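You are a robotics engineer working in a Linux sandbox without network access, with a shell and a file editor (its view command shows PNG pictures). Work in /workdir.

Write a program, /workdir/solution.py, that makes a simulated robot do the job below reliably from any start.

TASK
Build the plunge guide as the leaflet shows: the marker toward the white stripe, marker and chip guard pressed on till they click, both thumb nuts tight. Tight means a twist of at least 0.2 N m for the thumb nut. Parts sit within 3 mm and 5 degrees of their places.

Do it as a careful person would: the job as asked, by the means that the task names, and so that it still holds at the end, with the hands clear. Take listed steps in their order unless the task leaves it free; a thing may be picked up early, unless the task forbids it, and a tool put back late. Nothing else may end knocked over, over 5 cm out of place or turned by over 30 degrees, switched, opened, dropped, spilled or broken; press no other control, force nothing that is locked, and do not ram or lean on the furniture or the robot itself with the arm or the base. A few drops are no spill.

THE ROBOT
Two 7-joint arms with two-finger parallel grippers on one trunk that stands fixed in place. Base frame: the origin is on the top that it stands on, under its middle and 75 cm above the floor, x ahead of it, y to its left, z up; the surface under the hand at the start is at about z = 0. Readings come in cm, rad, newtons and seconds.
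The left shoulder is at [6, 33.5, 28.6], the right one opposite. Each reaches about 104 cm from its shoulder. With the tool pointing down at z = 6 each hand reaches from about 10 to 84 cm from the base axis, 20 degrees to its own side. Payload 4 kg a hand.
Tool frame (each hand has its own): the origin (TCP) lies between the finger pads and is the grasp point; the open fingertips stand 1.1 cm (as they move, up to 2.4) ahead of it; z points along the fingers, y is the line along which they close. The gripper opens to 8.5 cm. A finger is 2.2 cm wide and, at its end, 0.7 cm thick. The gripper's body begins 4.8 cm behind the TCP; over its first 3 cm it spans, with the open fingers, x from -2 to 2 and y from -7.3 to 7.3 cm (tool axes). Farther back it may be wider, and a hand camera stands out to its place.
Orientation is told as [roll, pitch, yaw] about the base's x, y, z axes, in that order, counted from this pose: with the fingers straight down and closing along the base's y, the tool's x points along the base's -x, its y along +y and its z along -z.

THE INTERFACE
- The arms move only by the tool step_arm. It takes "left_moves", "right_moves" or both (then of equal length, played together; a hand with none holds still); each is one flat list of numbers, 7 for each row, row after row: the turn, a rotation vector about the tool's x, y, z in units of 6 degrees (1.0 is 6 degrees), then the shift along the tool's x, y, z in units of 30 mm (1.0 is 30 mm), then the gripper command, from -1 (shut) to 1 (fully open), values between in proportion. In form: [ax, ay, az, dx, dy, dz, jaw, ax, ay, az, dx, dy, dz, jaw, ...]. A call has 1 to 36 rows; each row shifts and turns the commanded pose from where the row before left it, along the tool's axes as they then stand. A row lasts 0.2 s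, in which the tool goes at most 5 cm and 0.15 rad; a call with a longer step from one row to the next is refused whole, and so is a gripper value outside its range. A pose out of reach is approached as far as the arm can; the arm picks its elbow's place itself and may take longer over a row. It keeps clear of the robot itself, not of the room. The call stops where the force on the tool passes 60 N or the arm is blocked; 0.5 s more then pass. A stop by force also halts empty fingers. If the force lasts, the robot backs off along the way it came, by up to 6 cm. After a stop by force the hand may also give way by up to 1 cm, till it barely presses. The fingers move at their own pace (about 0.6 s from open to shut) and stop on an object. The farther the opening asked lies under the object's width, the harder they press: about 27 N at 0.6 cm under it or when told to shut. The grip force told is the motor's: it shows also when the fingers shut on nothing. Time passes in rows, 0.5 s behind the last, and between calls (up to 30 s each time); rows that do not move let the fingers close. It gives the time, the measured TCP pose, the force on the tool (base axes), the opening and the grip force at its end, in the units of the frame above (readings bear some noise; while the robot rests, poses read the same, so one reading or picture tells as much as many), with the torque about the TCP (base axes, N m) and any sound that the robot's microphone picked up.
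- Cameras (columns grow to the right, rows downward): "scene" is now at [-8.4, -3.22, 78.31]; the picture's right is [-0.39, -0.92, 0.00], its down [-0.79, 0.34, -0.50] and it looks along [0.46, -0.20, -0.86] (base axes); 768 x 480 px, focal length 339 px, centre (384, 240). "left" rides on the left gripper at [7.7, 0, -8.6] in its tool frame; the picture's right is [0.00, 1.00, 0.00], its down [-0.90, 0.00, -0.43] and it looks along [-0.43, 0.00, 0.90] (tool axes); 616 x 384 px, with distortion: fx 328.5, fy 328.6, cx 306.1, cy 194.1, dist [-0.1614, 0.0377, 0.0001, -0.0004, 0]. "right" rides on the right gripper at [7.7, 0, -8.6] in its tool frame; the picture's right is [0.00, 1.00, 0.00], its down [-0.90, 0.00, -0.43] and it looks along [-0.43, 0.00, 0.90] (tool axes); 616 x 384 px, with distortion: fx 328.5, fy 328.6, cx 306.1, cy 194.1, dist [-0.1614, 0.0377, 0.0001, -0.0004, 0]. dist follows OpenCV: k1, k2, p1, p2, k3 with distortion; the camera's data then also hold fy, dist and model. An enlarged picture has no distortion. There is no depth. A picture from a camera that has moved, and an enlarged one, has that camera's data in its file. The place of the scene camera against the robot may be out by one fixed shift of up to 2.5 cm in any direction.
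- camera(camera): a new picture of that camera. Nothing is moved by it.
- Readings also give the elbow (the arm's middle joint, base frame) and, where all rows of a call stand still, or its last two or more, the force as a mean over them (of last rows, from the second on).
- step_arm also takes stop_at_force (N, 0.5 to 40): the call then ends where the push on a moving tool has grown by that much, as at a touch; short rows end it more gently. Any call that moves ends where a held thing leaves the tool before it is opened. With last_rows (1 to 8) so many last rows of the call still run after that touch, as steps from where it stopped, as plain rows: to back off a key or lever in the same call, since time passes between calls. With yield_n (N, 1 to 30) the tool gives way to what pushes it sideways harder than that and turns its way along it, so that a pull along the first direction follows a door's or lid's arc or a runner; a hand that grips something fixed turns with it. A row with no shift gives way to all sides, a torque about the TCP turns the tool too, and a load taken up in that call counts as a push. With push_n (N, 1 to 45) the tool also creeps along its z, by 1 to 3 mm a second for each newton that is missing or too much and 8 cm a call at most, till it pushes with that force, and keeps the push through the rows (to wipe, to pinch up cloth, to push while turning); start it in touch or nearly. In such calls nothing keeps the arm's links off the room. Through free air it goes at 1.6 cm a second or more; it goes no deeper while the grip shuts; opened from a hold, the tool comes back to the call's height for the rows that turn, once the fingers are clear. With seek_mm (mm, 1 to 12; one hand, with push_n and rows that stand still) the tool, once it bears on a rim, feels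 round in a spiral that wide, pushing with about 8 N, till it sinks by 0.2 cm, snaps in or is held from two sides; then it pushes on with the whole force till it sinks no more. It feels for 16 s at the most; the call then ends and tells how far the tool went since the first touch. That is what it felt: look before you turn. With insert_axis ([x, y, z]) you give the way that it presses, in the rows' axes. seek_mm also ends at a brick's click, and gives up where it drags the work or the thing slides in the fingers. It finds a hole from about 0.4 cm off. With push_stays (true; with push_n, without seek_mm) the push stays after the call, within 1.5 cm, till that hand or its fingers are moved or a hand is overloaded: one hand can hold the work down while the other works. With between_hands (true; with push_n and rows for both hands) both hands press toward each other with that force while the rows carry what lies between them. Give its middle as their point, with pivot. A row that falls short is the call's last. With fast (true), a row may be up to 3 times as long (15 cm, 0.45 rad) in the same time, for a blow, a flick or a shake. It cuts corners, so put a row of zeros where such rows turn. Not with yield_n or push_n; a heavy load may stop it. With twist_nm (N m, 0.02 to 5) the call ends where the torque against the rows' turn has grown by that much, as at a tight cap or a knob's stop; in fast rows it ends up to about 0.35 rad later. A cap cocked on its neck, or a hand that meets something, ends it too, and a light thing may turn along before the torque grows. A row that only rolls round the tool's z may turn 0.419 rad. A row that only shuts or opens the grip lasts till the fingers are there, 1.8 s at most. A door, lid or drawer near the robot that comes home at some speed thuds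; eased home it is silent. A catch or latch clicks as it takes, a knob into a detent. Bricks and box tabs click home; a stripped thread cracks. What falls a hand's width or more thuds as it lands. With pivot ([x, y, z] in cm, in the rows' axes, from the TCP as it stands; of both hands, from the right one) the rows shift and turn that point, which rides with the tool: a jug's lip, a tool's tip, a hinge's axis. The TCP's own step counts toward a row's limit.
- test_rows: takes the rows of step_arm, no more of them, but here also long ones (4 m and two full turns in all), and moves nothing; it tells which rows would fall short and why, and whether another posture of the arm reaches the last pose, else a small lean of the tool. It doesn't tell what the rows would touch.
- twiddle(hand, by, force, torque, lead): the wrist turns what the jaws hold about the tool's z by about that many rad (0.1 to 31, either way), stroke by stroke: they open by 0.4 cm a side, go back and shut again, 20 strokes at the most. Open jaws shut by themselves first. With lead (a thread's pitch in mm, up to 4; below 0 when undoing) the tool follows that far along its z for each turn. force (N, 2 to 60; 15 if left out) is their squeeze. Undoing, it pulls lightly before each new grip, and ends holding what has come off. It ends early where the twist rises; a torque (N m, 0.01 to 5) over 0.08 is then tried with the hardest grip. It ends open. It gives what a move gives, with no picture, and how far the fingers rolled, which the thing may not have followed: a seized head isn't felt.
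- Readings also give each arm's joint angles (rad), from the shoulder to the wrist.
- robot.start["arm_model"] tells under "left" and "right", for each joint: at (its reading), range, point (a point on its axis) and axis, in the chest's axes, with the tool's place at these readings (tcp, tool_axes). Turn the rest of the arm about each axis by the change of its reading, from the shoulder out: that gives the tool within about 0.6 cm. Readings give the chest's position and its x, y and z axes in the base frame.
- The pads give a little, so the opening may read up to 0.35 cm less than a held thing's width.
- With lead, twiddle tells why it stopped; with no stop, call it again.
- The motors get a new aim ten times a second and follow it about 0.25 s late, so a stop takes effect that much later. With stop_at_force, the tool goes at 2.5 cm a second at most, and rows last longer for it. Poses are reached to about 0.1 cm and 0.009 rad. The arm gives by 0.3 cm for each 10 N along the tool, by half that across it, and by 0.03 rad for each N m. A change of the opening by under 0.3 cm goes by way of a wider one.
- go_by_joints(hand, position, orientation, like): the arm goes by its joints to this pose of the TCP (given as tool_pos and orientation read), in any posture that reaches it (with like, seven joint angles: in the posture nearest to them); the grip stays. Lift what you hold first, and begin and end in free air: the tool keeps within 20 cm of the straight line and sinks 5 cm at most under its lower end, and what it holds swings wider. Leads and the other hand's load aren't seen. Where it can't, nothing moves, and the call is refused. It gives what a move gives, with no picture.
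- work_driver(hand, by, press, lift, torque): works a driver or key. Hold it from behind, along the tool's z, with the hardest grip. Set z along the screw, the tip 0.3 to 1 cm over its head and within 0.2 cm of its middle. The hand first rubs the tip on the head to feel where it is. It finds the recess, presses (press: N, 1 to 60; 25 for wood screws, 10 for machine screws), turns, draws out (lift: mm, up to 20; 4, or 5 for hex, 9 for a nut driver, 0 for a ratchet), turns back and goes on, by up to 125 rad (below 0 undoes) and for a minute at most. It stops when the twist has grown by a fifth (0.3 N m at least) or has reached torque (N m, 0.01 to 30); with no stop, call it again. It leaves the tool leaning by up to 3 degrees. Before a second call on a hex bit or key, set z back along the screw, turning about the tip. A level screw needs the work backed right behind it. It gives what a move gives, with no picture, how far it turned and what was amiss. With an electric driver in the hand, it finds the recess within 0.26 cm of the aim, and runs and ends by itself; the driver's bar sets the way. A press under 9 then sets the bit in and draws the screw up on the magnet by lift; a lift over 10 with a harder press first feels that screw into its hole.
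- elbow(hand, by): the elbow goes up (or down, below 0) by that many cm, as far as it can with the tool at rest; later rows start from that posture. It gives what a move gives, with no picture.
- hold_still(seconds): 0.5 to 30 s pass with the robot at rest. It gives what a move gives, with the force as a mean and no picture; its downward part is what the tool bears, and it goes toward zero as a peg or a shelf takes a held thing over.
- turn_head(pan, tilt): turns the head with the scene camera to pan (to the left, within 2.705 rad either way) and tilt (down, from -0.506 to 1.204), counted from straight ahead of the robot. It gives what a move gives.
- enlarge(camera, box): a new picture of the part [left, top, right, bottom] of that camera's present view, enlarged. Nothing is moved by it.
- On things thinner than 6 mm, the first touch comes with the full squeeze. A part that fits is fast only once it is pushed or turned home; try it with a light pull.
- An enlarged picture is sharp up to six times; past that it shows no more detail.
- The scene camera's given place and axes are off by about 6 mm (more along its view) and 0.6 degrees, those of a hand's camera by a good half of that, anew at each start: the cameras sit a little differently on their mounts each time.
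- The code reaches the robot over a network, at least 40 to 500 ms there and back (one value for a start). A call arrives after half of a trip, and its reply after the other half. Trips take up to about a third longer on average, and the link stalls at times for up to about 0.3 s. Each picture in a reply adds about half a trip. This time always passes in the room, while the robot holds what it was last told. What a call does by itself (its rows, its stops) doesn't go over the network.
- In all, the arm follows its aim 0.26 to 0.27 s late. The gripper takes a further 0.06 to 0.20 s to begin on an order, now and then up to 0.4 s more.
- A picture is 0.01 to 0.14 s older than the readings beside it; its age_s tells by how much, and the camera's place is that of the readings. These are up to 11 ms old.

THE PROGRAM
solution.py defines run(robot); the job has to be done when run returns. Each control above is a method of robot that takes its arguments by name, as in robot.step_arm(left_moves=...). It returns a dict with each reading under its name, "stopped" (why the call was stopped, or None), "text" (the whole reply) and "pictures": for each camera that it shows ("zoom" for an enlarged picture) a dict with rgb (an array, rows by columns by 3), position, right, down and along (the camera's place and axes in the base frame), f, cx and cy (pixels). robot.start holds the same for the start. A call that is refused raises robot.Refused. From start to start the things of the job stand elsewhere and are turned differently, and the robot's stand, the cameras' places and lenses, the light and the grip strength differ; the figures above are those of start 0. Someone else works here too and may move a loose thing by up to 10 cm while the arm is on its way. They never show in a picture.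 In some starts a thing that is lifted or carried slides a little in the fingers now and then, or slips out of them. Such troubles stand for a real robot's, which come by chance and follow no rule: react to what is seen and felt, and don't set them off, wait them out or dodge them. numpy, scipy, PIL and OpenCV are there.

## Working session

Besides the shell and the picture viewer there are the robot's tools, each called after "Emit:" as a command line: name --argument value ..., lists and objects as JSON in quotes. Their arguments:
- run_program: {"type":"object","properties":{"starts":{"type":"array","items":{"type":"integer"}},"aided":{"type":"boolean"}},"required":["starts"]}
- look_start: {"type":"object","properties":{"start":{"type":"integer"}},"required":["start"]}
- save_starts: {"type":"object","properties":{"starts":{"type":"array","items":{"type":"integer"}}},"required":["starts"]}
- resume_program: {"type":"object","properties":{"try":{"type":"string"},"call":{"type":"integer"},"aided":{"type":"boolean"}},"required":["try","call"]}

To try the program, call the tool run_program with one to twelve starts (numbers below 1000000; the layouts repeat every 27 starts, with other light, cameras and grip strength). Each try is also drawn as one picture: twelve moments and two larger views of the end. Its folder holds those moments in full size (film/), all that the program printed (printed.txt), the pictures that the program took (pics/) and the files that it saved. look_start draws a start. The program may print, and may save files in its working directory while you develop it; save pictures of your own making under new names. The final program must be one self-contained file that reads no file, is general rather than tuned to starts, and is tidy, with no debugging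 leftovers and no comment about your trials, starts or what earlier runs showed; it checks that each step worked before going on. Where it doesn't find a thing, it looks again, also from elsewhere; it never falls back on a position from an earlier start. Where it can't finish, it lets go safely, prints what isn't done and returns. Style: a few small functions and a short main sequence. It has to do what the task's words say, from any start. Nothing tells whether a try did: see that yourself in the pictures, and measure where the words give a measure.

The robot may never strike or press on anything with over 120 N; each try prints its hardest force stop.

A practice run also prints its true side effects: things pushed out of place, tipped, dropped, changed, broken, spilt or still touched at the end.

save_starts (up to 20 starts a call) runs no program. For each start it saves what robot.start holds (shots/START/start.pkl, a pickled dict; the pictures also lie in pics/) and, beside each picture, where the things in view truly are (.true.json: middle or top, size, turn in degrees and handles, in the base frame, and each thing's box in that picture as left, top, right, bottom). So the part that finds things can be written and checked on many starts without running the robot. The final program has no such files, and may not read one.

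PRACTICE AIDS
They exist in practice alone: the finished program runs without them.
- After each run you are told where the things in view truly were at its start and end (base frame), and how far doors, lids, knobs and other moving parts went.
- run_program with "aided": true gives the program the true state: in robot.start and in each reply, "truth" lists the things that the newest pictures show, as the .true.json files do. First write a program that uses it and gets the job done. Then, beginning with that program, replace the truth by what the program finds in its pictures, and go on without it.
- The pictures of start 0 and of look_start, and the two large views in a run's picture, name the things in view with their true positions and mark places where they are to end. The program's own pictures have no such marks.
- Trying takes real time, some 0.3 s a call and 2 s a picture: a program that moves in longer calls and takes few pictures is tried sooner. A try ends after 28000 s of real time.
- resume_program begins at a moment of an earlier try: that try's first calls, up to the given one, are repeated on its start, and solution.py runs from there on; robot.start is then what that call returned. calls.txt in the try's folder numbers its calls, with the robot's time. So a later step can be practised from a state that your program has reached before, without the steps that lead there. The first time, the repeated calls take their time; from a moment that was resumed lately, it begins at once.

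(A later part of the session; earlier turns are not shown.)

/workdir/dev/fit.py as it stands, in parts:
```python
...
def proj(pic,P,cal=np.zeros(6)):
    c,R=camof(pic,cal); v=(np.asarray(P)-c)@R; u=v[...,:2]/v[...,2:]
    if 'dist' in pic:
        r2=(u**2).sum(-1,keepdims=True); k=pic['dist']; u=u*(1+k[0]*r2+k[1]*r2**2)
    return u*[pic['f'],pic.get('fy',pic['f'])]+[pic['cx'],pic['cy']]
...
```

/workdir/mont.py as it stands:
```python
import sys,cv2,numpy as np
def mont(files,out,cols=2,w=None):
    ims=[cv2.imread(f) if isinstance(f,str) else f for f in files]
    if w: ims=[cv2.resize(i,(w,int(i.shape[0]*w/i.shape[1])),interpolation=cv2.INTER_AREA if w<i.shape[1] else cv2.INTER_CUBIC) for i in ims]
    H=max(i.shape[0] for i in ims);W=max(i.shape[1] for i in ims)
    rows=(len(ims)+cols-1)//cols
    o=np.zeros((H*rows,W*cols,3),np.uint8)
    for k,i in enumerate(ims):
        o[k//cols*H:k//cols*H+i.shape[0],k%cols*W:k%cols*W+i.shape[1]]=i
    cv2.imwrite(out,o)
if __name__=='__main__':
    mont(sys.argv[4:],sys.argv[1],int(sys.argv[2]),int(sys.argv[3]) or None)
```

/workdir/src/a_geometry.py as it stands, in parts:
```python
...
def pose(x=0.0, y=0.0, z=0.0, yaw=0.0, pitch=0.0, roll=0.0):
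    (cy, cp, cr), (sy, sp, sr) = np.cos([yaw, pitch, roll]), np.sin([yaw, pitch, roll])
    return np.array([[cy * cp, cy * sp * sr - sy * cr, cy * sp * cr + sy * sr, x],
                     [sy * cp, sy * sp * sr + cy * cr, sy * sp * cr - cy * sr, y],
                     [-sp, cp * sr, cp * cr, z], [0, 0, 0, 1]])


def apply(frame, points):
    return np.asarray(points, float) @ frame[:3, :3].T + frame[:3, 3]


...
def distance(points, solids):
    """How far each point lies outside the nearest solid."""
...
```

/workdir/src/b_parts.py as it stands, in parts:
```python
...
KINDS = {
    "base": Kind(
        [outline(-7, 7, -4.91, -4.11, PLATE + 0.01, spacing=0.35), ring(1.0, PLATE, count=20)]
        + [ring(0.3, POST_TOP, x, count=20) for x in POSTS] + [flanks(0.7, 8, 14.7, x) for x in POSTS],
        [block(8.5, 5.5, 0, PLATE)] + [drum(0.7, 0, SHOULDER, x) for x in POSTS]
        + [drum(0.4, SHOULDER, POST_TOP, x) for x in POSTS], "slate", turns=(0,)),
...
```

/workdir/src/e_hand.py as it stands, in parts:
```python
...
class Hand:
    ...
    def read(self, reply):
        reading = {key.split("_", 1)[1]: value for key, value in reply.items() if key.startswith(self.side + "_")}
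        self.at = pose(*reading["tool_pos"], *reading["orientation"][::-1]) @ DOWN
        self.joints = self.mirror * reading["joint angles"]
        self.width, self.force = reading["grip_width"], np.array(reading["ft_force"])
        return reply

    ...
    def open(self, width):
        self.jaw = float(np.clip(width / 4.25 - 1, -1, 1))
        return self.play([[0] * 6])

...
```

Emit:
run_program --starts '[0,1,2,3,4,5,6,7,8,9,10,11]' --aided true

```text
start 0: the program ran to its end; ended at 33 s after 23 calls; force stops 0; side effects: none; picture: runs/008_start0/film.png
truly, at the start (base frame, cm): plunge guide base middle [27.4, -0.9, 8.6], turned -59.0 degrees; drill bush middle [12.7, 8.2, 1.4], turned -89.0 degrees; green spring middle [34.3, 14.3, 2.8], turned -78.0 degrees; green spring middle [39.4, 17.2, 2.8], turned -45.0 degrees; guide carriage middle [8.2, -13.9, 1.5], turned -124.0 degrees; flanged bearing middle [27.4, 27.3, 1.2], turned -72.0 degrees; drill spindle middle [36.2, 26.1, 7.8], turned -66.0 degrees; guide bridge middle [28.2, -32.7, 1.6], turned -25.0 degrees; chip guard middle [24.6, 17.3, 1.7], turned -121.0 degrees; thumb nut middle [39.7, -12.7, 0.9], turned -93.0 degrees; thumb nut middle [33.3, -22.5, 0.9], turned -89.0 degrees; leaflet middle [53.6, -8.7, 13.3], turned -92.0 degrees; spindle stand middle [36.3, 26.0, 3.0], turned -66.0 degrees; bridge rest middle [28.2, -32.7, 0.5], turned -27.0 degrees
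truly, at the end (base frame, cm): plunge guide base middle [27.4, -0.9, 8.6], turned -59.0 degrees; drill bush middle [12.7, 8.2, 1.4], turned -89.0 degrees; green spring middle [34.3, 14.3, 2.8], turned -78.0 degrees; green spring middle [39.4, 17.2, 2.8], turned -45.0 degrees; guide carriage middle [8.2, -13.9, 1.5], turned -124.0 degrees; flanged bearing middle [27.4, 27.3, 1.2], turned -72.0 degrees; drill spindle middle [36.2, 26.1, 7.8], turned -66.0 degrees; guide bridge middle [28.2, -32.7, 1.6], turned -25.0 degrees; chip guard middle [24.6, 17.3, 1.7], turned -121.0 degrees; tracking marker middle [15.9, -44.4, 1.7], turned -80.0 degrees; thumb nut middle [39.7, -12.7, 0.9], turned -93.0 degrees; thumb nut middle [33.3, -22.5, 0.9], turned -89.0 degrees; bridge rest middle [28.2, -32.7, 0.5], turned -27.0 degrees; spindle stand middle [36.3, 26.0, 3.0], turned -66.0 degrees
right [-0.005  0.126 -0.003  1.232  0.005  1.784 -0.007] [ 41.98 -33.01  46.03]
left [ 0.065  0.131 -0.079  1.229  0.012  1.785 -0.009] [42.01 33.   45.96]
left [-0.168 -0.215 -0.25   1.691  0.031  1.471 -0.419] [-0.50600324 -0.20654662  0.          1.69556324  0.09686383  1.47752837
 -0.50656221] [31.81 21.82 42.11]
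left [-0.049 -0.297  0.337  1.747  0.037  1.487  0.284] [ 0.46697663 -0.27122885  0.          1.73967014 -0.08982111  1.49439166
  0.46580576] [30.21 42.14 41.85]
right [ 0.169 -0.211  0.239  1.689 -0.035  1.477  0.407] [ 0.50600324 -0.20654662  0.          1.69556324 -0.09686383  1.47752837
  0.50656221] [ 31.89 -22.19  42.06]
right [ 0.052 -0.302 -0.323  1.756 -0.045  1.48  -0.269] [-0.46697663 -0.27122885  0.          1.73967014  0.08982111  1.49439166
 -0.46580576] [ 30.17 -41.89  41.7 ]

start 1: the program ran to its end; ended at 33 s after 23 calls; force stops 0; side effects: none; picture: runs/008_start1/film.png
truly, at the start (base frame, cm): plunge guide base middle [21.8, 0.5, 8.6], turned -97.0 degrees; drill bush middle [12.3, 6.8, 1.4], turned -95.0 degrees; green spring middle [28.7, 14.6, 2.8], turned -65.0 degrees; green spring middle [16.8, 14.4, 2.8], turned -56.0 degrees; guide carriage middle [16.8, -18.8, 1.5], turned -73.0 degrees; flanged bearing middle [10.7, 22.7, 1.2], turned -69.0 degrees; drill spindle middle [27.2, 32.2, 7.8], turned -83.0 degrees; guide bridge middle [29.5, -36.9, 1.6], turned -16.0 degrees; chip guard middle [9.0, 14.4, 1.7], turned -108.0 degrees; tracking marker middle [13.3, -31.4, 1.7], turned -84.0 degrees; thumb nut middle [29.0, -13.3, 0.9], turned -87.0 degrees; thumb nut middle [26.9, -22.4, 0.9], turned -69.0 degrees; leaflet middle [50.3, -2.5, 13.3], turned -111.0 degrees; spindle stand middle [27.2, 32.1, 3.0], turned -83.0 degrees; bridge rest middle [29.5, -36.9, 0.5], turned -18.0 degrees
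truly, at the end (base frame, cm): plunge guide base middle [21.8, 0.5, 8.6], turned -97.0 degrees; drill bush middle [12.3, 6.8, 1.4], turned -95.0 degrees; green spring middle [28.7, 14.6, 2.8], turned -65.0 degrees; green spring middle [16.8, 14.4, 2.8], turned -56.0 degrees; guide carriage middle [16.8, -18.8, 1.5], turned -73.0 degrees; flanged bearing middle [10.7, 22.7, 1.2], turned -69.0 degrees; drill spindle middle [27.2, 32.2, 7.8], turned -83.0 degrees; guide bridge middle [29.5, -36.9, 1.6], turned -16.0 degrees; chip guard middle [9.0, 14.4, 1.7], turned -108.0 degrees; tracking marker middle [13.3, -31.4, 1.7], turned -84.0 degrees; thumb nut middle [29.0, -13.3, 0.9], turned -87.0 degrees; thumb nut middle [26.9, -22.4, 0.9], turned -69.0 degrees; spindle stand middle [27.2, 32.1, 3.0], turned -83.0 degrees; bridge rest middle [29.5, -36.9, 0.5], turned -18.0 degrees
left [ 0.016  0.124 -0.017  1.234  0.005  1.782  0.002] [41.98 33.   46.02]
right [-0.054  0.129  0.061  1.229 -0.007  1.785  0.002] [ 42.03 -32.99  46.05]
left [-0.15  -0.209 -0.251  1.688  0.024  1.471 -0.405] [-0.50600324 -0.20654662  0.          1.69556324  0.09686383  1.47752837
 -0.50656221] [32.03 21.98 42.02]
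left [-0.033 -0.298  0.325  1.745  0.033  1.492  0.284] [ 0.46697663 -0.27122885  0.          1.73967014 -0.08982111  1.49439166
  0.46580576] [30.08 42.03 42.01]
right [ 0.169 -0.209  0.25   1.695 -0.035  1.466  0.421] [ 0.50600324 -0.20654662  0.          1.69556324 -0.09686383  1.47752837
  0.50656221] [ 31.92 -21.88  41.84]
right [ 0.054 -0.304 -0.335  1.747 -0.04   1.489 -0.278] [-0.46697663 -0.27122885  0.          1.73967014  0.08982111  1.49439166
 -0.46580576] [ 30.07 -42.09  41.98]

start 2: the program ran to its end; ended at 30 s after 23 calls; force stops 0; side effects: none; picture: runs/008_start2/film.png
truly, at the start (base frame, cm): plunge guide base middle [23.5, -1.7, 8.6], turned -97.0 degrees; drill bush middle [21.4, 14.2, 1.4], turned -82.0 degrees; green spring middle [27.3, 14.9, 2.8], turned -83.0 degrees; green spring middle [29.9, 19.4, 2.8], turned -10.0 degrees; guide carriage middle [19.0, -21.0, 1.5], turned -80.0 degrees; flanged bearing middle [11.6, 26.1, 1.2], turned -118.0 degrees; drill spindle middle [30.5, 27.4, 7.8], turned -110.0 degrees; guide bridge middle [19.7, -34.2, 1.6], turned 12.0 degrees; chip guard middle [9.8, 11.5, 1.7], turned -90.0 degrees; tracking marker middle [27.7, -28.4, 1.7], turned -94.0 degrees; thumb nut middle [30.4, -16.4, 0.9], turned -101.0 degrees; thumb nut middle [31.9, -22.2, 0.9], turned -105.0 degrees; leaflet middle [52.5, 0.8, 13.3], turned -72.0 degrees; spindle stand middle [30.5, 27.3, 3.0], turned -110.0 degrees; bridge rest middle [19.7, -34.2, 0.5], turned 10.0 degrees
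truly, at the end (base frame, cm): plunge guide base middle [23.5, -1.7, 8.6], turned -97.0 degrees; drill bush middle [21.4, 14.2, 1.4], turned -82.0 degrees; green spring middle [27.3, 14.9, 2.8], turned -83.0 degrees; green spring middle [29.9, 19.4, 2.8], turned -10.0 degrees; guide carriage middle [19.0, -21.0, 1.5], turned -80.0 degrees; flanged bearing middle [11.6, 26.1, 1.2], turned -118.0 degrees; drill spindle middle [30.5, 27.4, 7.8], turned -110.0 degrees; guide bridge middle [19.7, -34.2, 1.6], turned 12.0 degrees; chip guard middle [9.8, 11.5, 1.7], turned -90.0 degrees; tracking marker middle [27.7, -28.4, 1.7], turned -94.0 degrees; thumb nut middle [30.4, -16.4, 0.9], turned -101.0 degrees; thumb nut middle [31.9, -22.2, 0.9], turned -105.0 degrees; spindle stand middle [30.5, 27.3, 3.0], turned -110.0 degrees; bridge rest middle [19.7, -34.2, 0.5], turned 10.0 degrees
left [ 0.012  0.127 -0.016  1.23   0.005  1.784 -0.002] [42.02 32.99 46.  ]
right [-0.003  0.127 -0.     1.232 -0.     1.784 -0.007] [ 42.01 -33.01  45.96]
left [-0.15  -0.215 -0.251  1.698  0.023  1.461 -0.398] [-0.50600324 -0.20654662  0.          1.69556324  0.09686383  1.47752837
 -0.50656221] [31.94 21.99 41.81]
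left [-0.037 -0.297  0.316  1.742  0.037  1.491  0.271] [ 0.46697663 -0.27122885  0.          1.73967014 -0.08982111  1.49439166
  0.46580576] [30.27 41.83 42.1 ]
right [ 0.175 -0.208  0.25   1.688 -0.037  1.468  0.426] [ 0.50600324 -0.20654662  0.          1.69556324 -0.09686383  1.47752837
  0.50656221] [ 32.02 -21.74  42.03]
right [ 0.056 -0.297 -0.34   1.742 -0.044  1.494 -0.281] [-0.46697663 -0.27122885  0.          1.73967014  0.08982111  1.49439166
 -0.46580576] [ 30.12 -42.28  41.97]

start 3: the program ran to its end; ended at 30 s after 23 calls; force stops 0; side effects: none; picture: runs/008_start3/film.png
truly, at the start (base frame, cm): plunge guide base middle [23.4, 8.2, 8.6], turned -93.0 degrees; drill bush middle [12.4, 10.6, 1.4], turned -65.0 degrees; green spring middle [22.5, 22.0, 2.8], turned -72.0 degrees; green spring middle [33.1, 18.4, 2.8], turned -25.0 degrees; guide carriage middle [22.6, -9.9, 1.5], turned -93.0 degrees; drill spindle middle [37.1, 34.4, 7.8], turned -52.0 degrees; guide bridge middle [28.3, -24.3, 1.6], turned 12.0 degrees; chip guard middle [8.0, 18.7, 1.7], turned -96.0 degrees; tracking marker middle [13.2, -27.7, 1.7], turned -127.0 degrees; thumb nut middle [34.2, -2.3, 0.9], turned -106.0 degrees; thumb nut middle [30.4, -7.7, 0.9], turned -82.0 degrees; spindle stand middle [37.2, 34.3, 3.0], turned -52.0 degrees; leaflet middle [51.8, 4.4, 13.3], turned -102.0 degrees; bridge rest middle [28.3, -24.3, 0.5], turned 10.0 degrees
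truly, at the end (base frame, cm): plunge guide base middle [23.4, 8.2, 8.6], turned -93.0 degrees; drill bush middle [12.4, 10.6, 1.4], turned -65.0 degrees; green spring middle [22.5, 22.0, 2.8], turned -72.0 degrees; green spring middle [33.1, 18.4, 2.8], turned -25.0 degrees; guide carriage middle [22.6, -9.9, 1.5], turned -93.0 degrees; flanged bearing middle [16.3, 43.0, 1.2], turned -89.0 degrees; drill spindle middle [37.1, 34.4, 7.8], turned -52.0 degrees; guide bridge middle [28.3, -24.3, 1.6], turned 12.0 degrees; chip guard middle [8.0, 18.7, 1.7], turned -96.0 degrees; tracking marker middle [13.2, -27.7, 1.7], turned -127.0 degrees; thumb nut middle [34.2, -2.3, 0.9], turned -106.0 degrees; thumb nut middle [30.4, -7.7, 0.9], turned -82.0 degrees; spindle stand middle [37.2, 34.3, 3.0], turned -52.0 degrees
left [-0.058  0.127  0.075  1.23  -0.01   1.787  0.012] [42.04 32.98 45.98]
right [ 0.003  0.122 -0.01   1.237  0.003  1.778 -0.009] [ 42.02 -32.94  45.95]
left [-0.168 -0.215 -0.237  1.695  0.028  1.468 -0.4  ] [-0.50600324 -0.20654662  0.          1.69556324  0.09686383  1.47752837
 -0.50656221] [31.9  22.09 41.98]
left [-0.052 -0.305  0.325  1.747  0.045  1.491  0.265] [ 0.46697663 -0.27122885  0.          1.73967014 -0.08982111  1.49439166
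  0.46580576] [30.01 41.96 42.06]
right [ 0.178 -0.209  0.239  1.682 -0.037  1.482  0.419] [ 0.50600324 -0.20654662  0.          1.69556324 -0.09686383  1.47752837
  0.50656221] [ 31.81 -22.05  42.18]
right [ 0.059 -0.298 -0.342  1.747 -0.04   1.485 -0.278] [-0.46697663 -0.27122885  0.          1.73967014  0.08982111  1.49439166
 -0.46580576] [ 30.26 -42.11  41.9 ]

start 4: the program ran to its end; ended at 29 s after 23 calls; force stops 0; side effects: none; picture: runs/008_start4/film.png
truly, at the start (base frame, cm): plunge guide base middle [20.9, 19.7, 8.6], turned -92.0 degrees; drill bush middle [15.4, 34.1, 1.4], turned -101.0 degrees; green spring middle [30.4, 19.5, 2.8], turned -69.0 degrees; green spring middle [21.1, 34.3, 2.8], turned -19.0 degrees; guide carriage middle [16.6, 1.1, 1.5], turned -111.0 degrees; drill spindle middle [38.4, 34.8, 7.8], turned -51.0 degrees; guide bridge middle [20.1, -12.1, 1.6], turned -12.0 degrees; chip guard middle [23.8, 44.2, 1.7], turned -103.0 degrees; tracking marker middle [11.3, -22.7, 1.7], turned -85.0 degrees; thumb nut middle [29.9, 6.8, 0.9], turned -98.0 degrees; thumb nut middle [31.6, -5.4, 0.9], turned -86.0 degrees; leaflet middle [48.0, 5.1, 13.3], turned -94.0 degrees; spindle stand middle [38.5, 34.7, 3.0], turned -51.0 degrees; bridge rest middle [20.1, -12.1, 0.5], turned -14.0 degrees
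truly, at the end (base frame, cm): plunge guide base middle [20.9, 19.7, 8.6], turned -92.0 degrees; drill bush middle [15.4, 34.1, 1.4], turned -101.0 degrees; green spring middle [30.4, 19.5, 2.8], turned -69.0 degrees; green spring middle [21.1, 34.3, 2.8], turned -19.0 degrees; guide carriage middle [16.6, 1.1, 1.5], turned -111.0 degrees; drill spindle middle [38.4, 34.8, 7.8], turned -51.0 degrees; guide bridge middle [20.1, -12.1, 1.6], turned -12.0 degrees; chip guard middle [23.8, 44.2, 1.7], turned -103.0 degrees; tracking marker middle [11.3, -22.7, 1.7], turned -85.0 degrees; thumb nut middle [29.9, 6.8, 0.9], turned -98.0 degrees; thumb nut middle [31.6, -5.4, 0.9], turned -86.0 degrees; spindle stand middle [38.5, 34.7, 3.0], turned -51.0 degrees
left [-0.033  0.126  0.044  1.232 -0.005  1.785  0.007] [42.01 33.   45.98]
right [ 0.005  0.124 -0.014  1.236  0.003  1.778 -0.012] [ 42.02 -33.04  45.99]
left [-0.161 -0.206 -0.246  1.674  0.028  1.485 -0.4  ] [-0.50600324 -0.20654662  0.          1.69556324  0.09686383  1.47752837
 -0.50656221] [32.01 21.92 42.39]
left [-0.051 -0.316  0.326  1.759  0.047  1.485  0.269] [ 0.46697663 -0.27122885  0.          1.73967014 -0.08982111  1.49439166
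  0.46580576] [29.69 41.98 41.93]
right [ 0.187 -0.194  0.234  1.677 -0.04   1.475  0.426] [ 0.50600324 -0.20654662  0.          1.69556324 -0.09686383  1.47752837
  0.50656221] [ 32.37 -21.83  42.02]
right [ 0.072 -0.319 -0.342  1.759 -0.047  1.491 -0.265] [-0.46697663 -0.27122885  0.          1.73967014  0.08982111  1.49439166
 -0.46580576] [ 29.54 -41.9   41.87]

start 5: the program ran to its end; ended at 37 s after 23 calls; force stops 0; side effects: none; picture: runs/008_start5/film.png
truly, at the start (base frame, cm): plunge guide base middle [26.5, 18.1, 8.6], turned -80.0 degrees; drill bush middle [14.0, 26.7, 1.4], turned -80.0 degrees; green spring middle [30.8, 30.6, 2.8], turned -75.0 degrees; green spring middle [20.8, 33.1, 2.8], turned 8.0 degrees; guide carriage middle [16.0, -0.8, 1.5], turned -86.0 degrees; drill spindle middle [36.4, 43.8, 7.8], turned -85.0 degrees; guide bridge middle [25.9, -16.2, 1.6], turned -4.0 degrees; chip guard middle [26.5, 41.2, 1.7], turned -54.0 degrees; tracking marker middle [30.7, -10.6, 1.7], turned -119.0 degrees; thumb nut middle [30.8, 4.0, 0.9], turned -121.0 degrees; thumb nut middle [30.2, -4.7, 0.9], turned -101.0 degrees; leaflet middle [50.5, 14.9, 13.3], turned -103.0 degrees; spindle stand middle [36.4, 43.7, 3.0], turned -85.0 degrees; bridge rest middle [25.9, -16.2, 0.5], turned -6.0 degrees
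truly, at the end (base frame, cm): plunge guide base middle [26.5, 18.1, 8.6], turned -80.0 degrees; drill bush middle [14.0, 26.7, 1.4], turned -80.0 degrees; green spring middle [30.8, 30.6, 2.8], turned -75.0 degrees; green spring middle [20.8, 33.1, 2.8], turned 8.0 degrees; guide carriage middle [16.0, -0.8, 1.5], turned -86.0 degrees; flanged bearing middle [16.0, 51.0, 1.2], turned -92.0 degrees; drill spindle middle [36.4, 43.8, 7.8], turned -85.0 degrees; guide bridge middle [25.9, -16.2, 1.6], turned -4.0 degrees; chip guard middle [26.5, 41.2, 1.7], turned -54.0 degrees; tracking marker middle [30.7, -10.6, 1.7], turned -119.0 degrees; thumb nut middle [30.8, 4.0, 0.9], turned -121.0 degrees; thumb nut middle [30.2, -4.7, 0.9], turned -101.0 degrees; spindle stand middle [36.4, 43.7, 3.0], turned -85.0 degrees
left [-0.01   0.127  0.019  1.229 -0.003  1.787  0.01 ] [42.   33.01 46.03]
right [ 0.058  0.126 -0.073  1.234  0.009  1.784 -0.016] [ 42.02 -32.95  45.96]
left [-0.187 -0.211 -0.229  1.696  0.035  1.464 -0.417] [-0.50600324 -0.20654662  0.          1.69556324  0.09686383  1.47752837
 -0.50656221] [32.03 22.04 41.89]
left [-0.077 -0.307  0.34   1.745  0.051  1.499  0.258] [ 0.46697663 -0.27122885  0.          1.73967014 -0.08982111  1.49439166
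  0.46580576] [29.89 41.88 42.08]
right [ 0.175 -0.209  0.236  1.682 -0.031  1.48   0.412] [ 0.50600324 -0.20654662  0.          1.69556324 -0.09686383  1.47752837
  0.50656221] [ 31.93 -22.07  42.27]
right [ 0.058 -0.305 -0.33   1.756 -0.045  1.482 -0.267] [-0.46697663 -0.27122885  0.          1.73967014  0.08982111  1.49439166
 -0.46580576] [ 30.02 -41.97  41.78]

start 6: the program ran to its end; ended at 32 s after 23 calls; force stops 0; side effects: none; picture: runs/008_start6/film.png
truly, at the start (base frame, cm): plunge guide base middle [26.0, 19.8, 8.6], turned -91.0 degrees; drill bush middle [16.3, 28.2, 1.4], turned -114.0 degrees; green spring middle [33.3, 34.0, 2.8], turned -71.0 degrees; green spring middle [21.5, 35.2, 2.8], turned 2.0 degrees; guide carriage middle [12.4, 10.5, 1.5], turned -89.0 degrees; drill spindle middle [36.3, 48.0, 7.8], turned -107.0 degrees; guide bridge middle [29.8, -13.2, 1.6], turned 0.0 degrees; chip guard middle [24.9, 44.9, 1.7], turned -64.0 degrees; tracking marker middle [12.8, -20.3, 1.7], turned -104.0 degrees; thumb nut middle [25.8, 7.7, 0.9], turned -85.0 degrees; thumb nut middle [28.5, 2.8, 0.9], turned -55.0 degrees; spindle stand middle [36.3, 47.9, 3.0], turned -107.0 degrees; leaflet middle [51.7, 19.3, 13.3], turned -100.0 degrees; bridge rest middle [29.8, -13.2, 0.5], turned -2.0 degrees
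truly, at the end (base frame, cm): plunge guide base middle [26.0, 19.8, 8.6], turned -91.0 degrees; drill bush middle [16.3, 28.2, 1.4], turned -114.0 degrees; green spring middle [33.3, 34.0, 2.8], turned -71.0 degrees; green spring middle [21.5, 35.2, 2.8], turned 2.0 degrees; guide carriage middle [12.4, 10.5, 1.5], turned -89.0 degrees; flanged bearing middle [13.7, 48.5, 1.2], turned -117.0 degrees; drill spindle middle [36.3, 48.0, 7.8], turned -107.0 degrees; guide bridge middle [29.8, -13.2, 1.6], turned 0.0 degrees; chip guard middle [24.9, 44.9, 1.7], turned -64.0 degrees; tracking marker middle [12.8, -20.3, 1.7], turned -104.0 degrees; thumb nut middle [25.8, 7.7, 0.9], turned -85.0 degrees; thumb nut middle [28.5, 2.8, 0.9], turned -55.0 degrees; spindle stand middle [36.3, 47.9, 3.0], turned -107.0 degrees
left [-0.047  0.124  0.061  1.234 -0.005  1.784  0.01 ] [42.   33.03 45.99]
right [ 0.016  0.122 -0.024  1.237  0.003  1.777 -0.005] [ 42.03 -33.02  45.96]
left [-0.171 -0.204 -0.241  1.681  0.033  1.477 -0.414] [-0.50600324 -0.20654662  0.          1.69556324  0.09686383  1.47752837
 -0.50656221] [32.14 21.93 42.11]
left [-0.056 -0.307  0.332  1.752  0.042  1.491  0.272] [ 0.46697663 -0.27122885  0.          1.73967014 -0.08982111  1.49439166
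  0.46580576] [29.89 41.92 41.93]
right [ 0.19  -0.209  0.223  1.693 -0.037  1.473  0.408] [ 0.50600324 -0.20654662  0.          1.69556324 -0.09686383  1.47752837
  0.50656221] [ 31.93 -22.17  41.96]
right [ 0.072 -0.305 -0.335  1.747 -0.045  1.496 -0.258] [-0.46697663 -0.27122885  0.          1.73967014  0.08982111  1.49439166
 -0.46580576] [ 29.99 -41.75  42.01]

start 7: the program ran to its end; ended at 30 s after 21 calls; force stops 0; side effects: none; picture: runs/008_start7/film.png
truly, at the start (base frame, cm): plunge guide base middle [23.1, -10.8, 8.6], turned -108.0 degrees; drill bush middle [7.8, -6.2, 1.4], turned -73.0 degrees; green spring middle [34.1, -5.8, 2.8], turned -88.0 degrees; green spring middle [25.8, 11.5, 2.8], turned 1.0 degrees; guide carriage middle [18.6, -32.9, 1.5], turned -96.0 degrees; flanged bearing middle [7.5, 15.6, 1.2], turned -62.0 degrees; drill spindle middle [33.6, 18.8, 7.8], turned -125.0 degrees; guide bridge middle [37.7, -43.0, 1.6], turned 16.0 degrees; chip guard middle [18.1, 6.4, 1.7], turned -65.0 degrees; tracking marker middle [24.5, -53.1, 1.7], turned -68.0 degrees; thumb nut middle [31.6, -26.7, 0.9], turned -93.0 degrees; thumb nut middle [31.4, -33.5, 0.9], turned -64.0 degrees; leaflet middle [51.6, -14.8, 13.3], turned -96.0 degrees; bridge rest middle [37.7, -43.0, 0.5], turned 14.0 degrees; spindle stand middle [33.5, 18.8, 3.0], turned -125.0 degrees
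truly, at the end (base frame, cm): plunge guide base middle [23.1, -10.8, 8.6], turned -108.0 degrees; drill bush middle [7.8, -6.2, 1.4], turned -73.0 degrees; green spring middle [34.1, -5.8, 2.8], turned -88.0 degrees; green spring middle [25.8, 11.5, 2.8], turned 1.0 degrees; guide carriage middle [18.6, -32.9, 1.5], turned -96.0 degrees; flanged bearing middle [7.5, 15.6, 1.2], turned -62.0 degrees; drill spindle middle [33.6, 18.8, 7.8], turned -125.0 degrees; guide bridge middle [37.7, -43.0, 1.6], turned 16.0 degrees; chip guard middle [18.1, 6.4, 1.7], turned -65.0 degrees; tracking marker middle [24.5, -53.1, 1.7], turned -68.0 degrees; thumb nut middle [31.6, -26.7, 0.9], turned -93.0 degrees; thumb nut middle [31.4, -33.5, 0.9], turned -64.0 degrees; spindle stand middle [33.5, 18.8, 3.0], turned -125.0 degrees; bridge rest middle [37.7, -43.0, 0.5], turned 14.0 degrees
right [ 0.002  0.126 -0.005  1.232 -0.     1.784 -0.002] [ 41.97 -32.97  46.02]
left [-0.061  0.124  0.08   1.234 -0.01   1.782  0.016] [42.04 33.01 46.01]
left [-0.171 -0.206 -0.241  1.688  0.031  1.471 -0.407] [-0.50600324 -0.20654662  0.          1.69556324  0.09686383  1.47752837
 -0.50656221] [32.05 21.94 41.98]
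right [ 0.176 -0.213  0.239  1.696 -0.03   1.468  0.41 ] [ 0.50600324 -0.20654662  0.          1.69556324 -0.09686383  1.47752837
  0.50656221] [ 31.8  -21.93  41.92]
right [ 0.054 -0.298 -0.33   1.745 -0.042  1.489 -0.271] [-0.46697663 -0.27122885  0.          1.73967014  0.08982111  1.49439166
 -0.46580576] [ 30.25 -41.97  41.97]

start 8: the program ran to its end; ended at 30 s after 23 calls; force stops 0; side effects: none; picture: runs/008_start8/film.png
truly, at the start (base frame, cm): plunge guide base middle [25.6, 2.3, 8.6], turned -88.0 degrees; drill bush middle [22.0, 15.4, 1.4], turned -61.0 degrees; green spring middle [16.6, 19.6, 2.8], turned -56.0 degrees; green spring middle [29.8, 23.7, 2.8], turned 12.0 degrees; guide carriage middle [22.0, -16.4, 1.5], turned -88.0 degrees; flanged bearing middle [17.3, 36.6, 1.2], turned -101.0 degrees; drill spindle middle [32.0, 33.3, 7.8], turned -57.0 degrees; guide bridge middle [33.6, -31.6, 1.6], turned 1.0 degrees; chip guard middle [8.5, 14.9, 1.7], turned -58.0 degrees; tracking marker middle [30.6, -25.2, 1.7], turned -61.0 degrees; thumb nut middle [29.8, -12.0, 0.9], turned -72.0 degrees; thumb nut middle [35.5, -13.5, 0.9], turned -119.0 degrees; spindle stand middle [32.0, 33.2, 3.0], turned -57.0 degrees; leaflet middle [49.0, 1.9, 13.3], turned -91.0 degrees; bridge rest middle [33.6, -31.6, 0.5], turned -1.0 degrees
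truly, at the end (base frame, cm): plunge guide base middle [25.6, 2.3, 8.6], turned -88.0 degrees; drill bush middle [22.0, 15.4, 1.4], turned -61.0 degrees; green spring middle [16.6, 19.6, 2.8], turned -56.0 degrees; green spring middle [29.8, 23.7, 2.8], turned 12.0 degrees; guide carriage middle [22.0, -16.4, 1.5], turned -88.0 degrees; flanged bearing middle [17.3, 36.6, 1.2], turned -101.0 degrees; drill spindle middle [32.0, 33.3, 7.8], turned -57.0 degrees; guide bridge middle [33.6, -31.6, 1.6], turned 1.0 degrees; chip guard middle [8.5, 14.9, 1.7], turned -58.0 degrees; tracking marker middle [30.6, -25.2, 1.7], turned -61.0 degrees; thumb nut middle [29.8, -12.0, 0.9], turned -72.0 degrees; thumb nut middle [35.5, -13.5, 0.9], turned -119.0 degrees; spindle stand middle [32.0, 33.2, 3.0], turned -57.0 degrees; bridge rest middle [33.6, -31.6, 0.5], turned -1.0 degrees
left [ 0.012  0.127 -0.012  1.23   0.003  1.784 -0.002] [42.05 32.95 46.  ]
right [ 0.012  0.124 -0.016  1.236 -0.002  1.782 -0.003] [ 41.98 -32.97  45.97]
left [-0.154 -0.211 -0.25   1.695  0.026  1.466 -0.403] [-0.50600324 -0.20654662  0.          1.69556324  0.09686383  1.47752837
 -0.50656221] [31.97 22.06 41.88]
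left [-0.042 -0.305  0.323  1.752  0.037  1.487  0.279] [ 0.46697663 -0.27122885  0.          1.73967014 -0.08982111  1.49439166
  0.46580576] [29.97 41.89 41.9 ]
right [ 0.182 -0.213  0.23   1.689 -0.031  1.473  0.41 ] [ 0.50600324 -0.20654662  0.          1.69556324 -0.09686383  1.47752837
  0.50656221] [ 31.88 -22.    42.07]
right [ 0.065 -0.304 -0.347  1.752 -0.04   1.485 -0.278] [-0.46697663 -0.27122885  0.          1.73967014  0.08982111  1.49439166
 -0.46580576] [ 30.05 -42.12  41.79]

start 9: the program ran to its end; ended at 30 s after 23 calls; force stops 0; side effects: none; picture: runs/008_start9/film.png
truly, at the start (base frame, cm): plunge guide base middle [20.0, 19.5, 8.6], turned -70.0 degrees; drill bush middle [19.7, 33.3, 1.4], turned -107.0 degrees; green spring middle [32.1, 24.4, 2.8], turned -60.0 degrees; green spring middle [28.6, 36.4, 2.8], turned -50.0 degrees; guide carriage middle [12.1, -2.7, 1.5], turned -78.0 degrees; drill spindle middle [30.6, 49.6, 7.8], turned -71.0 degrees; guide bridge middle [13.2, -16.2, 1.6], turned 4.0 degrees; chip guard middle [21.7, 39.9, 1.7], turned -67.0 degrees; tracking marker middle [25.7, -15.2, 1.7], turned -89.0 degrees; thumb nut middle [21.7, 2.2, 0.9], turned -59.0 degrees; thumb nut middle [32.1, -2.0, 0.9], turned -52.0 degrees; spindle stand middle [30.7, 49.5, 3.0], turned -71.0 degrees; leaflet middle [52.0, 32.0, 13.3], turned -96.0 degrees; bridge rest middle [13.2, -16.2, 0.5], turned 2.0 degrees
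truly, at the end (base frame, cm): plunge guide base middle [20.0, 19.5, 8.6], turned -70.0 degrees; drill bush middle [19.7, 33.3, 1.4], turned -107.0 degrees; green spring middle [32.1, 24.4, 2.8], turned -60.0 degrees; green spring middle [28.6, 36.4, 2.8], turned -50.0 degrees; guide carriage middle [12.1, -2.7, 1.5], turned -78.0 degrees; flanged bearing middle [21.4, 50.0, 1.2], turned -101.0 degrees; drill spindle middle [30.6, 49.6, 7.8], turned -71.0 degrees; guide bridge middle [13.2, -16.2, 1.6], turned 4.0 degrees; chip guard middle [21.7, 39.9, 1.7], turned -67.0 degrees; tracking marker middle [25.7, -15.2, 1.7], turned -89.0 degrees; thumb nut middle [21.7, 2.2, 0.9], turned -59.0 degrees; thumb nut middle [32.1, -2.0, 0.9], turned -52.0 degrees; spindle stand middle [30.7, 49.5, 3.0], turned -71.0 degrees; leaflet middle [52.0, 32.0, 13.3], turned -96.0 degrees
left [ 0.035  0.129 -0.037  1.229  0.003  1.787  0.002] [41.99 33.01 46.03]
right [ 0.07   0.122 -0.089  1.239  0.01   1.78  -0.019] [ 41.98 -32.98  45.94]
left [-0.127 -0.215 -0.271  1.696  0.028  1.461 -0.4  ] [-0.50600324 -0.20654662  0.          1.69556324  0.09686383  1.47752837
 -0.50656221] [32.08 22.16 41.88]
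left [-0.058 -0.309  0.333  1.751  0.047  1.496  0.272] [ 0.46697663 -0.27122885  0.          1.73967014 -0.08982111  1.49439166
  0.46580576] [29.74 42.02 41.98]
right [ 0.162 -0.206  0.25   1.684 -0.033  1.475  0.419] [ 0.50600324 -0.20654662  0.          1.69556324 -0.09686383  1.47752837
  0.50656221] [ 32.01 -21.97  42.1 ]
right [ 0.045 -0.298 -0.335  1.744 -0.033  1.492 -0.29 ] [-0.46697663 -0.27122885  0.          1.73967014  0.08982111  1.49439166
 -0.46580576] [ 30.14 -42.01  42.06]

start 10: the program ran to its end; ended at 34 s after 23 calls; force stops 0; side effects: none; picture: runs/008_start10/film.png
truly, at the start (base frame, cm): plunge guide base middle [24.5, 7.8, 8.6], turned -91.0 degrees; drill bush middle [14.1, 13.3, 1.4], turned -112.0 degrees; green spring middle [30.6, 23.7, 2.8], turned -58.0 degrees; green spring middle [14.2, 21.4, 2.8], turned 17.0 degrees; guide carriage middle [12.4, -6.6, 1.5], turned -88.0 degrees; flanged bearing middle [17.2, 38.0, 1.2], turned -67.0 degrees; drill spindle middle [29.4, 41.3, 7.8], turned -83.0 degrees; guide bridge middle [36.0, -21.8, 1.6], turned -11.0 degrees; chip guard middle [23.7, 24.0, 1.7], turned -84.0 degrees; tracking marker middle [27.0, -27.9, 1.7], turned -59.0 degrees; thumb nut middle [29.1, -6.4, 0.9], turned -111.0 degrees; thumb nut middle [40.2, -9.5, 0.9], turned -63.0 degrees; leaflet middle [51.8, 16.6, 13.3], turned -93.0 degrees; spindle stand middle [29.4, 41.2, 3.0], turned -83.0 degrees; bridge rest middle [36.0, -21.8, 0.5], turned -13.0 degrees
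truly, at the end (base frame, cm): plunge guide base middle [24.5, 7.8, 8.6], turned -91.0 degrees; drill bush middle [14.1, 13.3, 1.4], turned -112.0 degrees; green spring middle [30.6, 23.7, 2.8], turned -58.0 degrees; green spring middle [14.2, 21.4, 2.8], turned 17.0 degrees; guide carriage middle [12.4, -6.6, 1.5], turned -88.0 degrees; flanged bearing middle [17.2, 38.0, 1.2], turned -67.0 degrees; drill spindle middle [29.4, 41.3, 7.8], turned -83.0 degrees; guide bridge middle [36.0, -21.8, 1.6], turned -11.0 degrees; chip guard middle [23.7, 24.0, 1.7], turned -84.0 degrees; tracking marker middle [27.0, -27.9, 1.7], turned -59.0 degrees; thumb nut middle [29.1, -6.4, 0.9], turned -111.0 degrees; thumb nut middle [40.2, -9.5, 0.9], turned -63.0 degrees; spindle stand middle [29.4, 41.2, 3.0], turned -83.0 degrees
left [ 0.054  0.129 -0.061  1.229  0.005  1.785 -0.009] [42.01 32.96 45.97]
right [ 0.035  0.122 -0.051  1.237  0.01   1.778 -0.012] [ 42.03 -32.98  45.99]
left [-0.161 -0.215 -0.244  1.695  0.03   1.468 -0.403] [-0.50600324 -0.20654662  0.          1.69556324  0.09686383  1.47752837
 -0.50656221] [31.93 22.15 42.01]
left [-0.045 -0.297  0.333  1.74   0.035  1.496  0.288] [ 0.46697663 -0.27122885  0.          1.73967014 -0.08982111  1.49439166
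  0.46580576] [30.15 42.07 42.12]
right [ 0.169 -0.208  0.239  1.689 -0.031  1.475  0.405] [ 0.50600324 -0.20654662  0.          1.69556324 -0.09686383  1.47752837
  0.50656221] [ 31.93 -22.07  41.92]
right [ 0.052 -0.307 -0.328  1.749 -0.044  1.491 -0.267] [-0.46697663 -0.27122885  0.          1.73967014  0.08982111  1.49439166
 -0.46580576] [ 29.95 -41.97  42.05]

start 11: the program ran to its end; ended at 27 s after 21 calls; force stops 0; side effects: none; picture: runs/008_start11/film.png
truly, at the start (base frame, cm): plunge guide base middle [7.4, -17.6, 8.6], turned -94.0 degrees; drill bush middle [-3.8, -15.3, 1.4], turned -118.0 degrees; green spring middle [9.9, -0.6, 2.8], turned -115.0 degrees; green spring middle [19.5, 1.6, 2.8], turned -60.0 degrees; guide carriage middle [-5.3, -35.5, 1.5], turned -85.0 degrees; flanged bearing middle [-5.2, 9.2, 1.2], turned -65.0 degrees; drill spindle middle [13.2, 17.9, 7.8], turned -105.0 degrees; guide bridge middle [5.4, -50.9, 1.6], turned 0.0 degrees; chip guard middle [10.6, 7.6, 1.7], turned -55.0 degrees; tracking marker middle [0.7, -58.9, 1.7], turned -101.0 degrees; thumb nut middle [17.3, -19.6, 0.9], turned -106.0 degrees; thumb nut middle [22.5, -27.4, 0.9], turned -79.0 degrees; leaflet middle [37.9, -29.9, 13.3], turned -87.0 degrees
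truly, at the end (base frame, cm): plunge guide base middle [7.4, -17.6, 8.6], turned -94.0 degrees; drill bush middle [-3.8, -15.3, 1.4], turned -118.0 degrees; green spring middle [9.9, -0.6, 2.8], turned -115.0 degrees; green spring middle [19.5, 1.6, 2.8], turned -60.0 degrees; guide carriage middle [-5.3, -35.5, 1.5], turned -85.0 degrees; flanged bearing middle [-5.2, 9.2, 1.2], turned -65.0 degrees; drill spindle middle [13.2, 17.9, 7.8], turned -105.0 degrees; guide bridge middle [5.4, -50.9, 1.6], turned 0.0 degrees; chip guard middle [10.6, 7.6, 1.7], turned -55.0 degrees; tracking marker middle [0.7, -58.9, 1.7], turned -101.0 degrees; thumb nut middle [17.3, -19.6, 0.9], turned -106.0 degrees; thumb nut middle [22.5, -27.4, 0.9], turned -79.0 degrees; leaflet middle [37.9, -29.9, 13.3], turned -87.0 degrees; spindle stand middle [13.2, 17.7, 3.0], turned -105.0 degrees
right [-0.077  0.129  0.087  1.23  -0.009  1.782  0.009] [ 41.99 -33.    45.97]
left [-0.002  0.127  0.007  1.23  -0.003  1.785  0.007] [42.02 32.97 46.01]
left [-0.176 -0.209 -0.237  1.693  0.033  1.468 -0.417] [-0.50600324 -0.20654662  0.          1.69556324  0.09686383  1.47752837
 -0.50656221] [31.95 22.01 41.95]
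right [ 0.164 -0.208  0.244  1.686 -0.033  1.473  0.407] [ 0.50600324 -0.20654662  0.          1.69556324 -0.09686383  1.47752837
  0.50656221] [ 32.08 -22.05  42.09]
right [ 0.049 -0.307 -0.33   1.756 -0.042  1.485 -0.276] [-0.46697663 -0.27122885  0.          1.73967014  0.08982111  1.49439166
 -0.46580576] [ 29.97 -42.02  41.81]
```

```bash
cd /workdir; python3 - <<'E'
import pickle,cv2,numpy as np
from mont import mont
ims=[]
for s in (0,2,5,7,11,9):
    L=pickle.load(open(f'runs/008_start{s}/log.pkl','rb'))
    for l in L:
        if l['tag']=='wide0': ims.append(cv2.cvtColor(l['pic']['rgb'],cv2.COLOR_RGB2BGR))
mont(ims,'/tmp/a.png',3)
E
```

```text
(no output)
```

View /tmp/a.png

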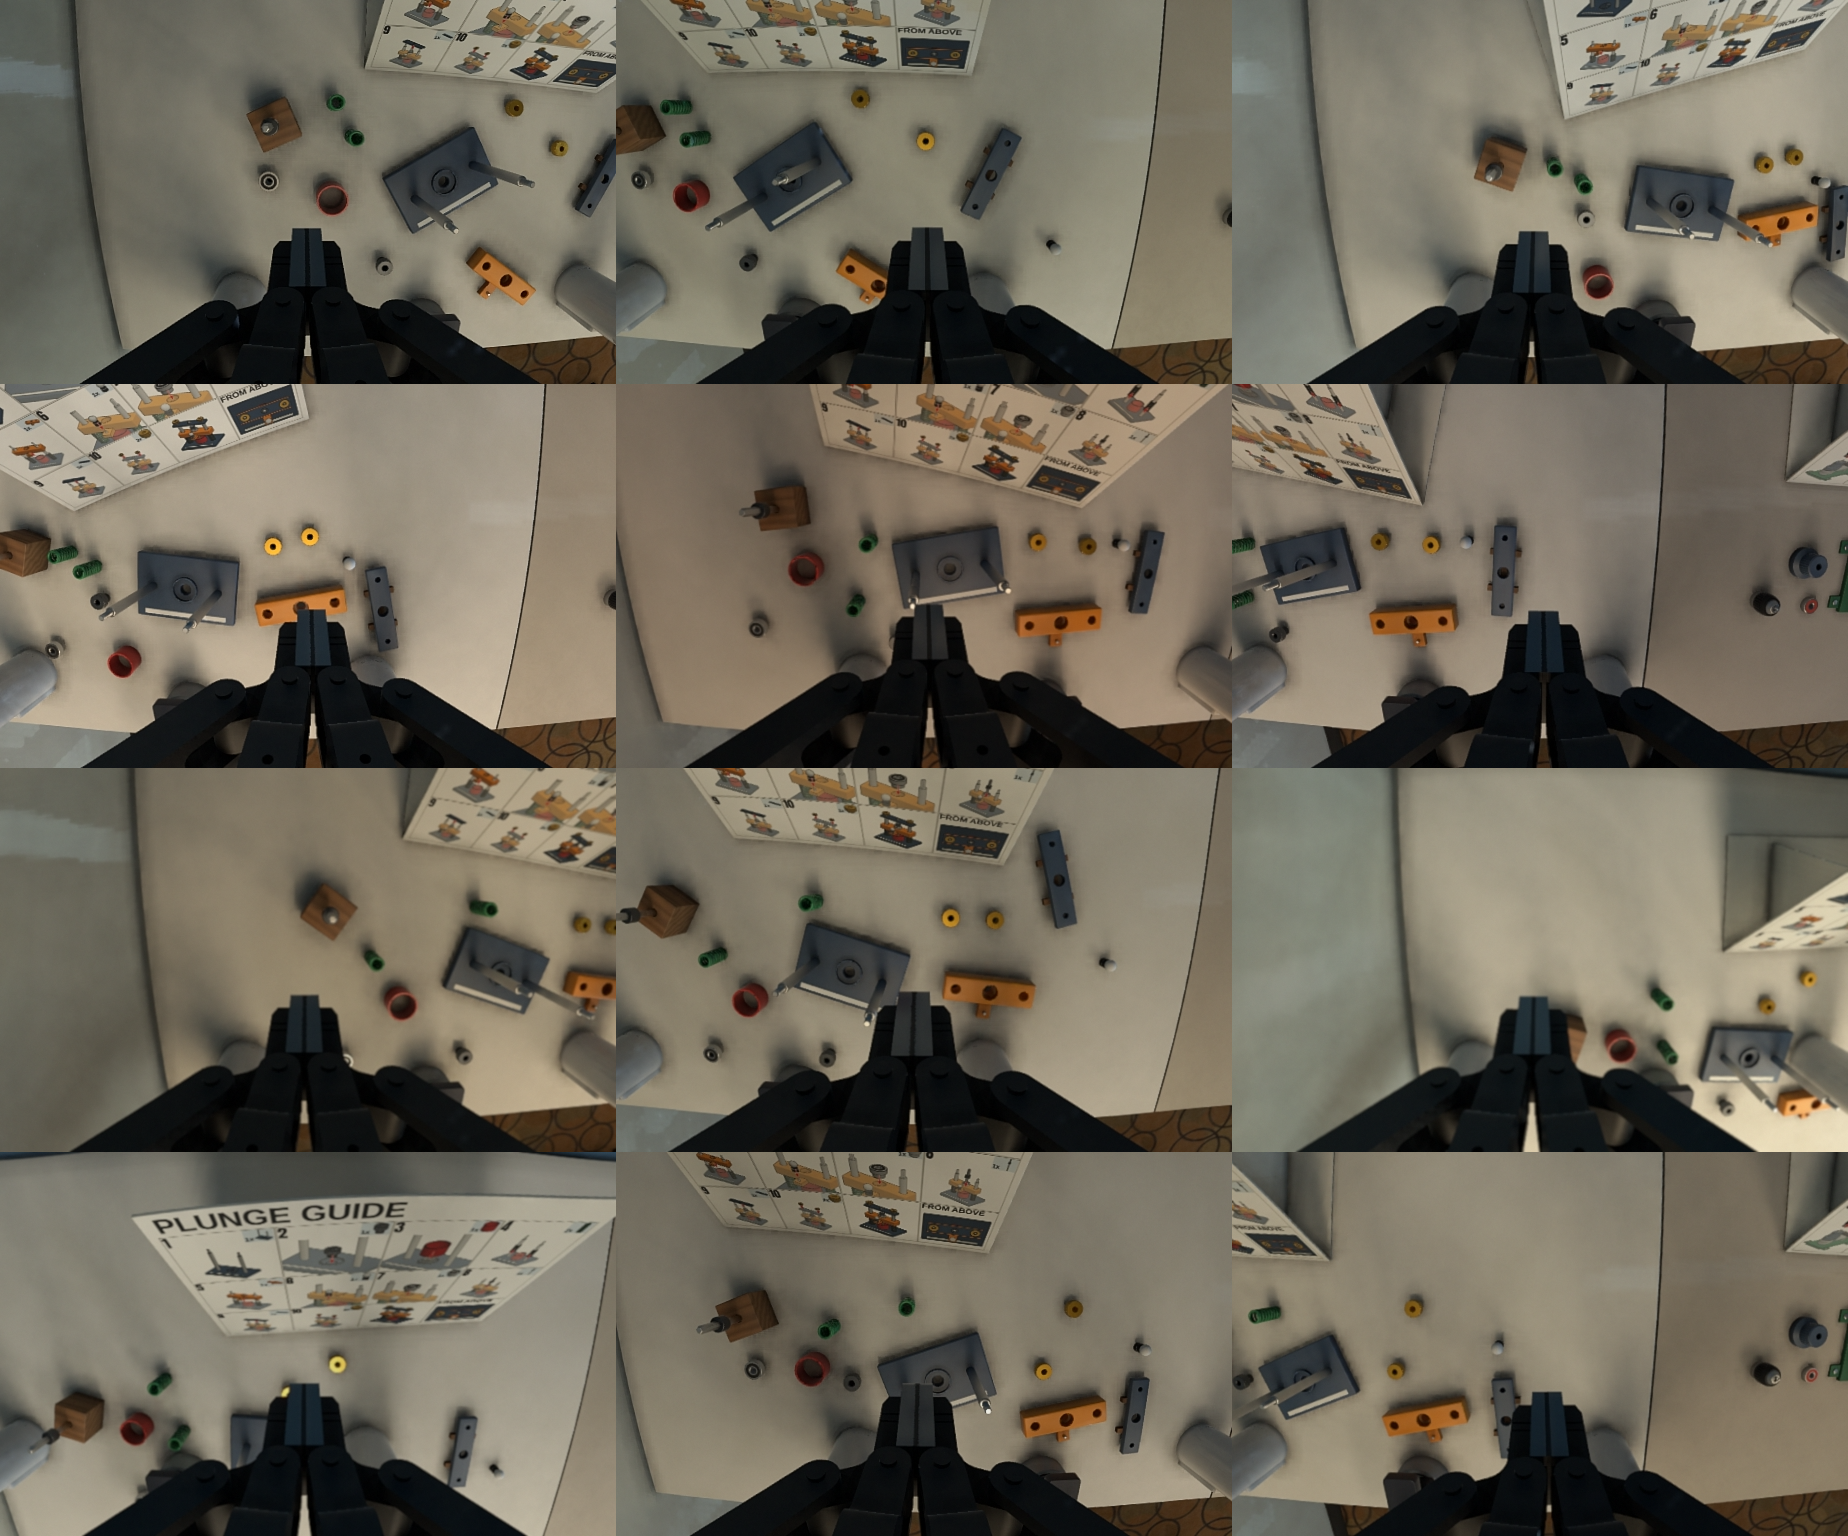

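```bash
cd /workdir; cat > dev/common.py <<'E'
import sys,time,pickle,glob,os,json
sys.path.insert(0,'/workdir'); sys.path.insert(0,'/workdir/dev')
from mont import mont
for f in sorted(glob.glob('/workdir/src/*.py')): exec(compile(open(f).read(),f,'exec'))
NM={'plunge guide base':'base','green spring':'spring','guide carriage':'carriage','flanged bearing':'bearing','drill spindle':'spindle','guide bridge':'bridge','tracking marker':'marker','spindle stand':'stand'}
def tpose(t):
    n=NM.get(t['name'],t['name']); T=pose(*t['centre'][:2],t['foot_top_z'][0],np.radians(t['yaw']))
    return n,(T@pose(y=1.7) if n=='carriage' else T)
def world(L):
    d={}
    for l in L:
        for t in l['truth'] or []: d[(t['name'],tuple(np.round(t['centre'])))]=t
    return [tpose(t) for t in d.values()]
def bgr(rgb): return cv2.cvtColor(rgb,cv2.COLOR_RGB2BGR)
np.set_printoptions(precision=3,suppress=True,linewidth=160)
E
cat > /tmp/c1.py <<'E'
exec(open('/workdir/dev/common.py').read())
from fit import proj
import matplotlib; matplotlib.use('Agg'); import matplotlib.pyplot as plt
rng=np.random.default_rng(0); D={}
for s in range(12):
    L=pickle.load(open(f'/workdir/runs/008_start{s}/log.pkl','rb')); W=world(L)
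    for l in L:
        if not l['tag'].startswith('wide'): continue
        p=l['pic']; lg=np.log(p['rgb']+8.); tab=np.median(lg[60:230,100:516].reshape(-1,3),0); lg=lg-tab
        for n,T in W:
            if n not in KINDS: continue
            k=KINDS[n]; P=rng.uniform((-9,-6,0),(9,6,6 if n!='base' else 1.8),(60000,3)); P=P[distance(P,k.solids)<-.1][:60]
            if not len(P): continue
            u=proj(p,apply(T,P)).round().astype(int); ok=(u[:,0]>0)&(u[:,0]<616)&(u[:,1]>0)&(u[:,1]<225)
            if ok.all(): D.setdefault(n,[]).append(lg[u[:,1],u[:,0]])
        D.setdefault('table',[]).append(lg[rng.integers(60,225,100),rng.integers(0,616,100)])
fig,ax=plt.subplots(4,6,figsize=(18,11)); ax=ax.reshape(2,12) if 0 else ax
for i,(n,v) in enumerate(D.items()):
    v=np.vstack(v); a=ax[i//6*2,i%6]; a.plot(v[:,0]-v[:,1],v[:,1]-v[:,2],'.',ms=1); a.set_title(n); a.axis([-1.2,1.6,-.6,1.6]); a.grid()
    a=ax[i//6*2+1,i%6]; a.plot(v[:,0]-v[:,2],v.max(1),'.',ms=1); a.axis([-1,2,-2.5,.8]); a.grid()
plt.tight_layout(); plt.savefig('/tmp/a.png',dpi=85)
E
python3 /tmp/c1.py
```

```text
Traceback (most recent call last):
  File "/tmp/c1.py", line 3, in <module>
    import matplotlib; matplotlib.use('Agg'); import matplotlib.pyplot as plt
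    ^^^^^^^^^^^^^^^^^
ModuleNotFoundError: No module named 'matplotlib'
```

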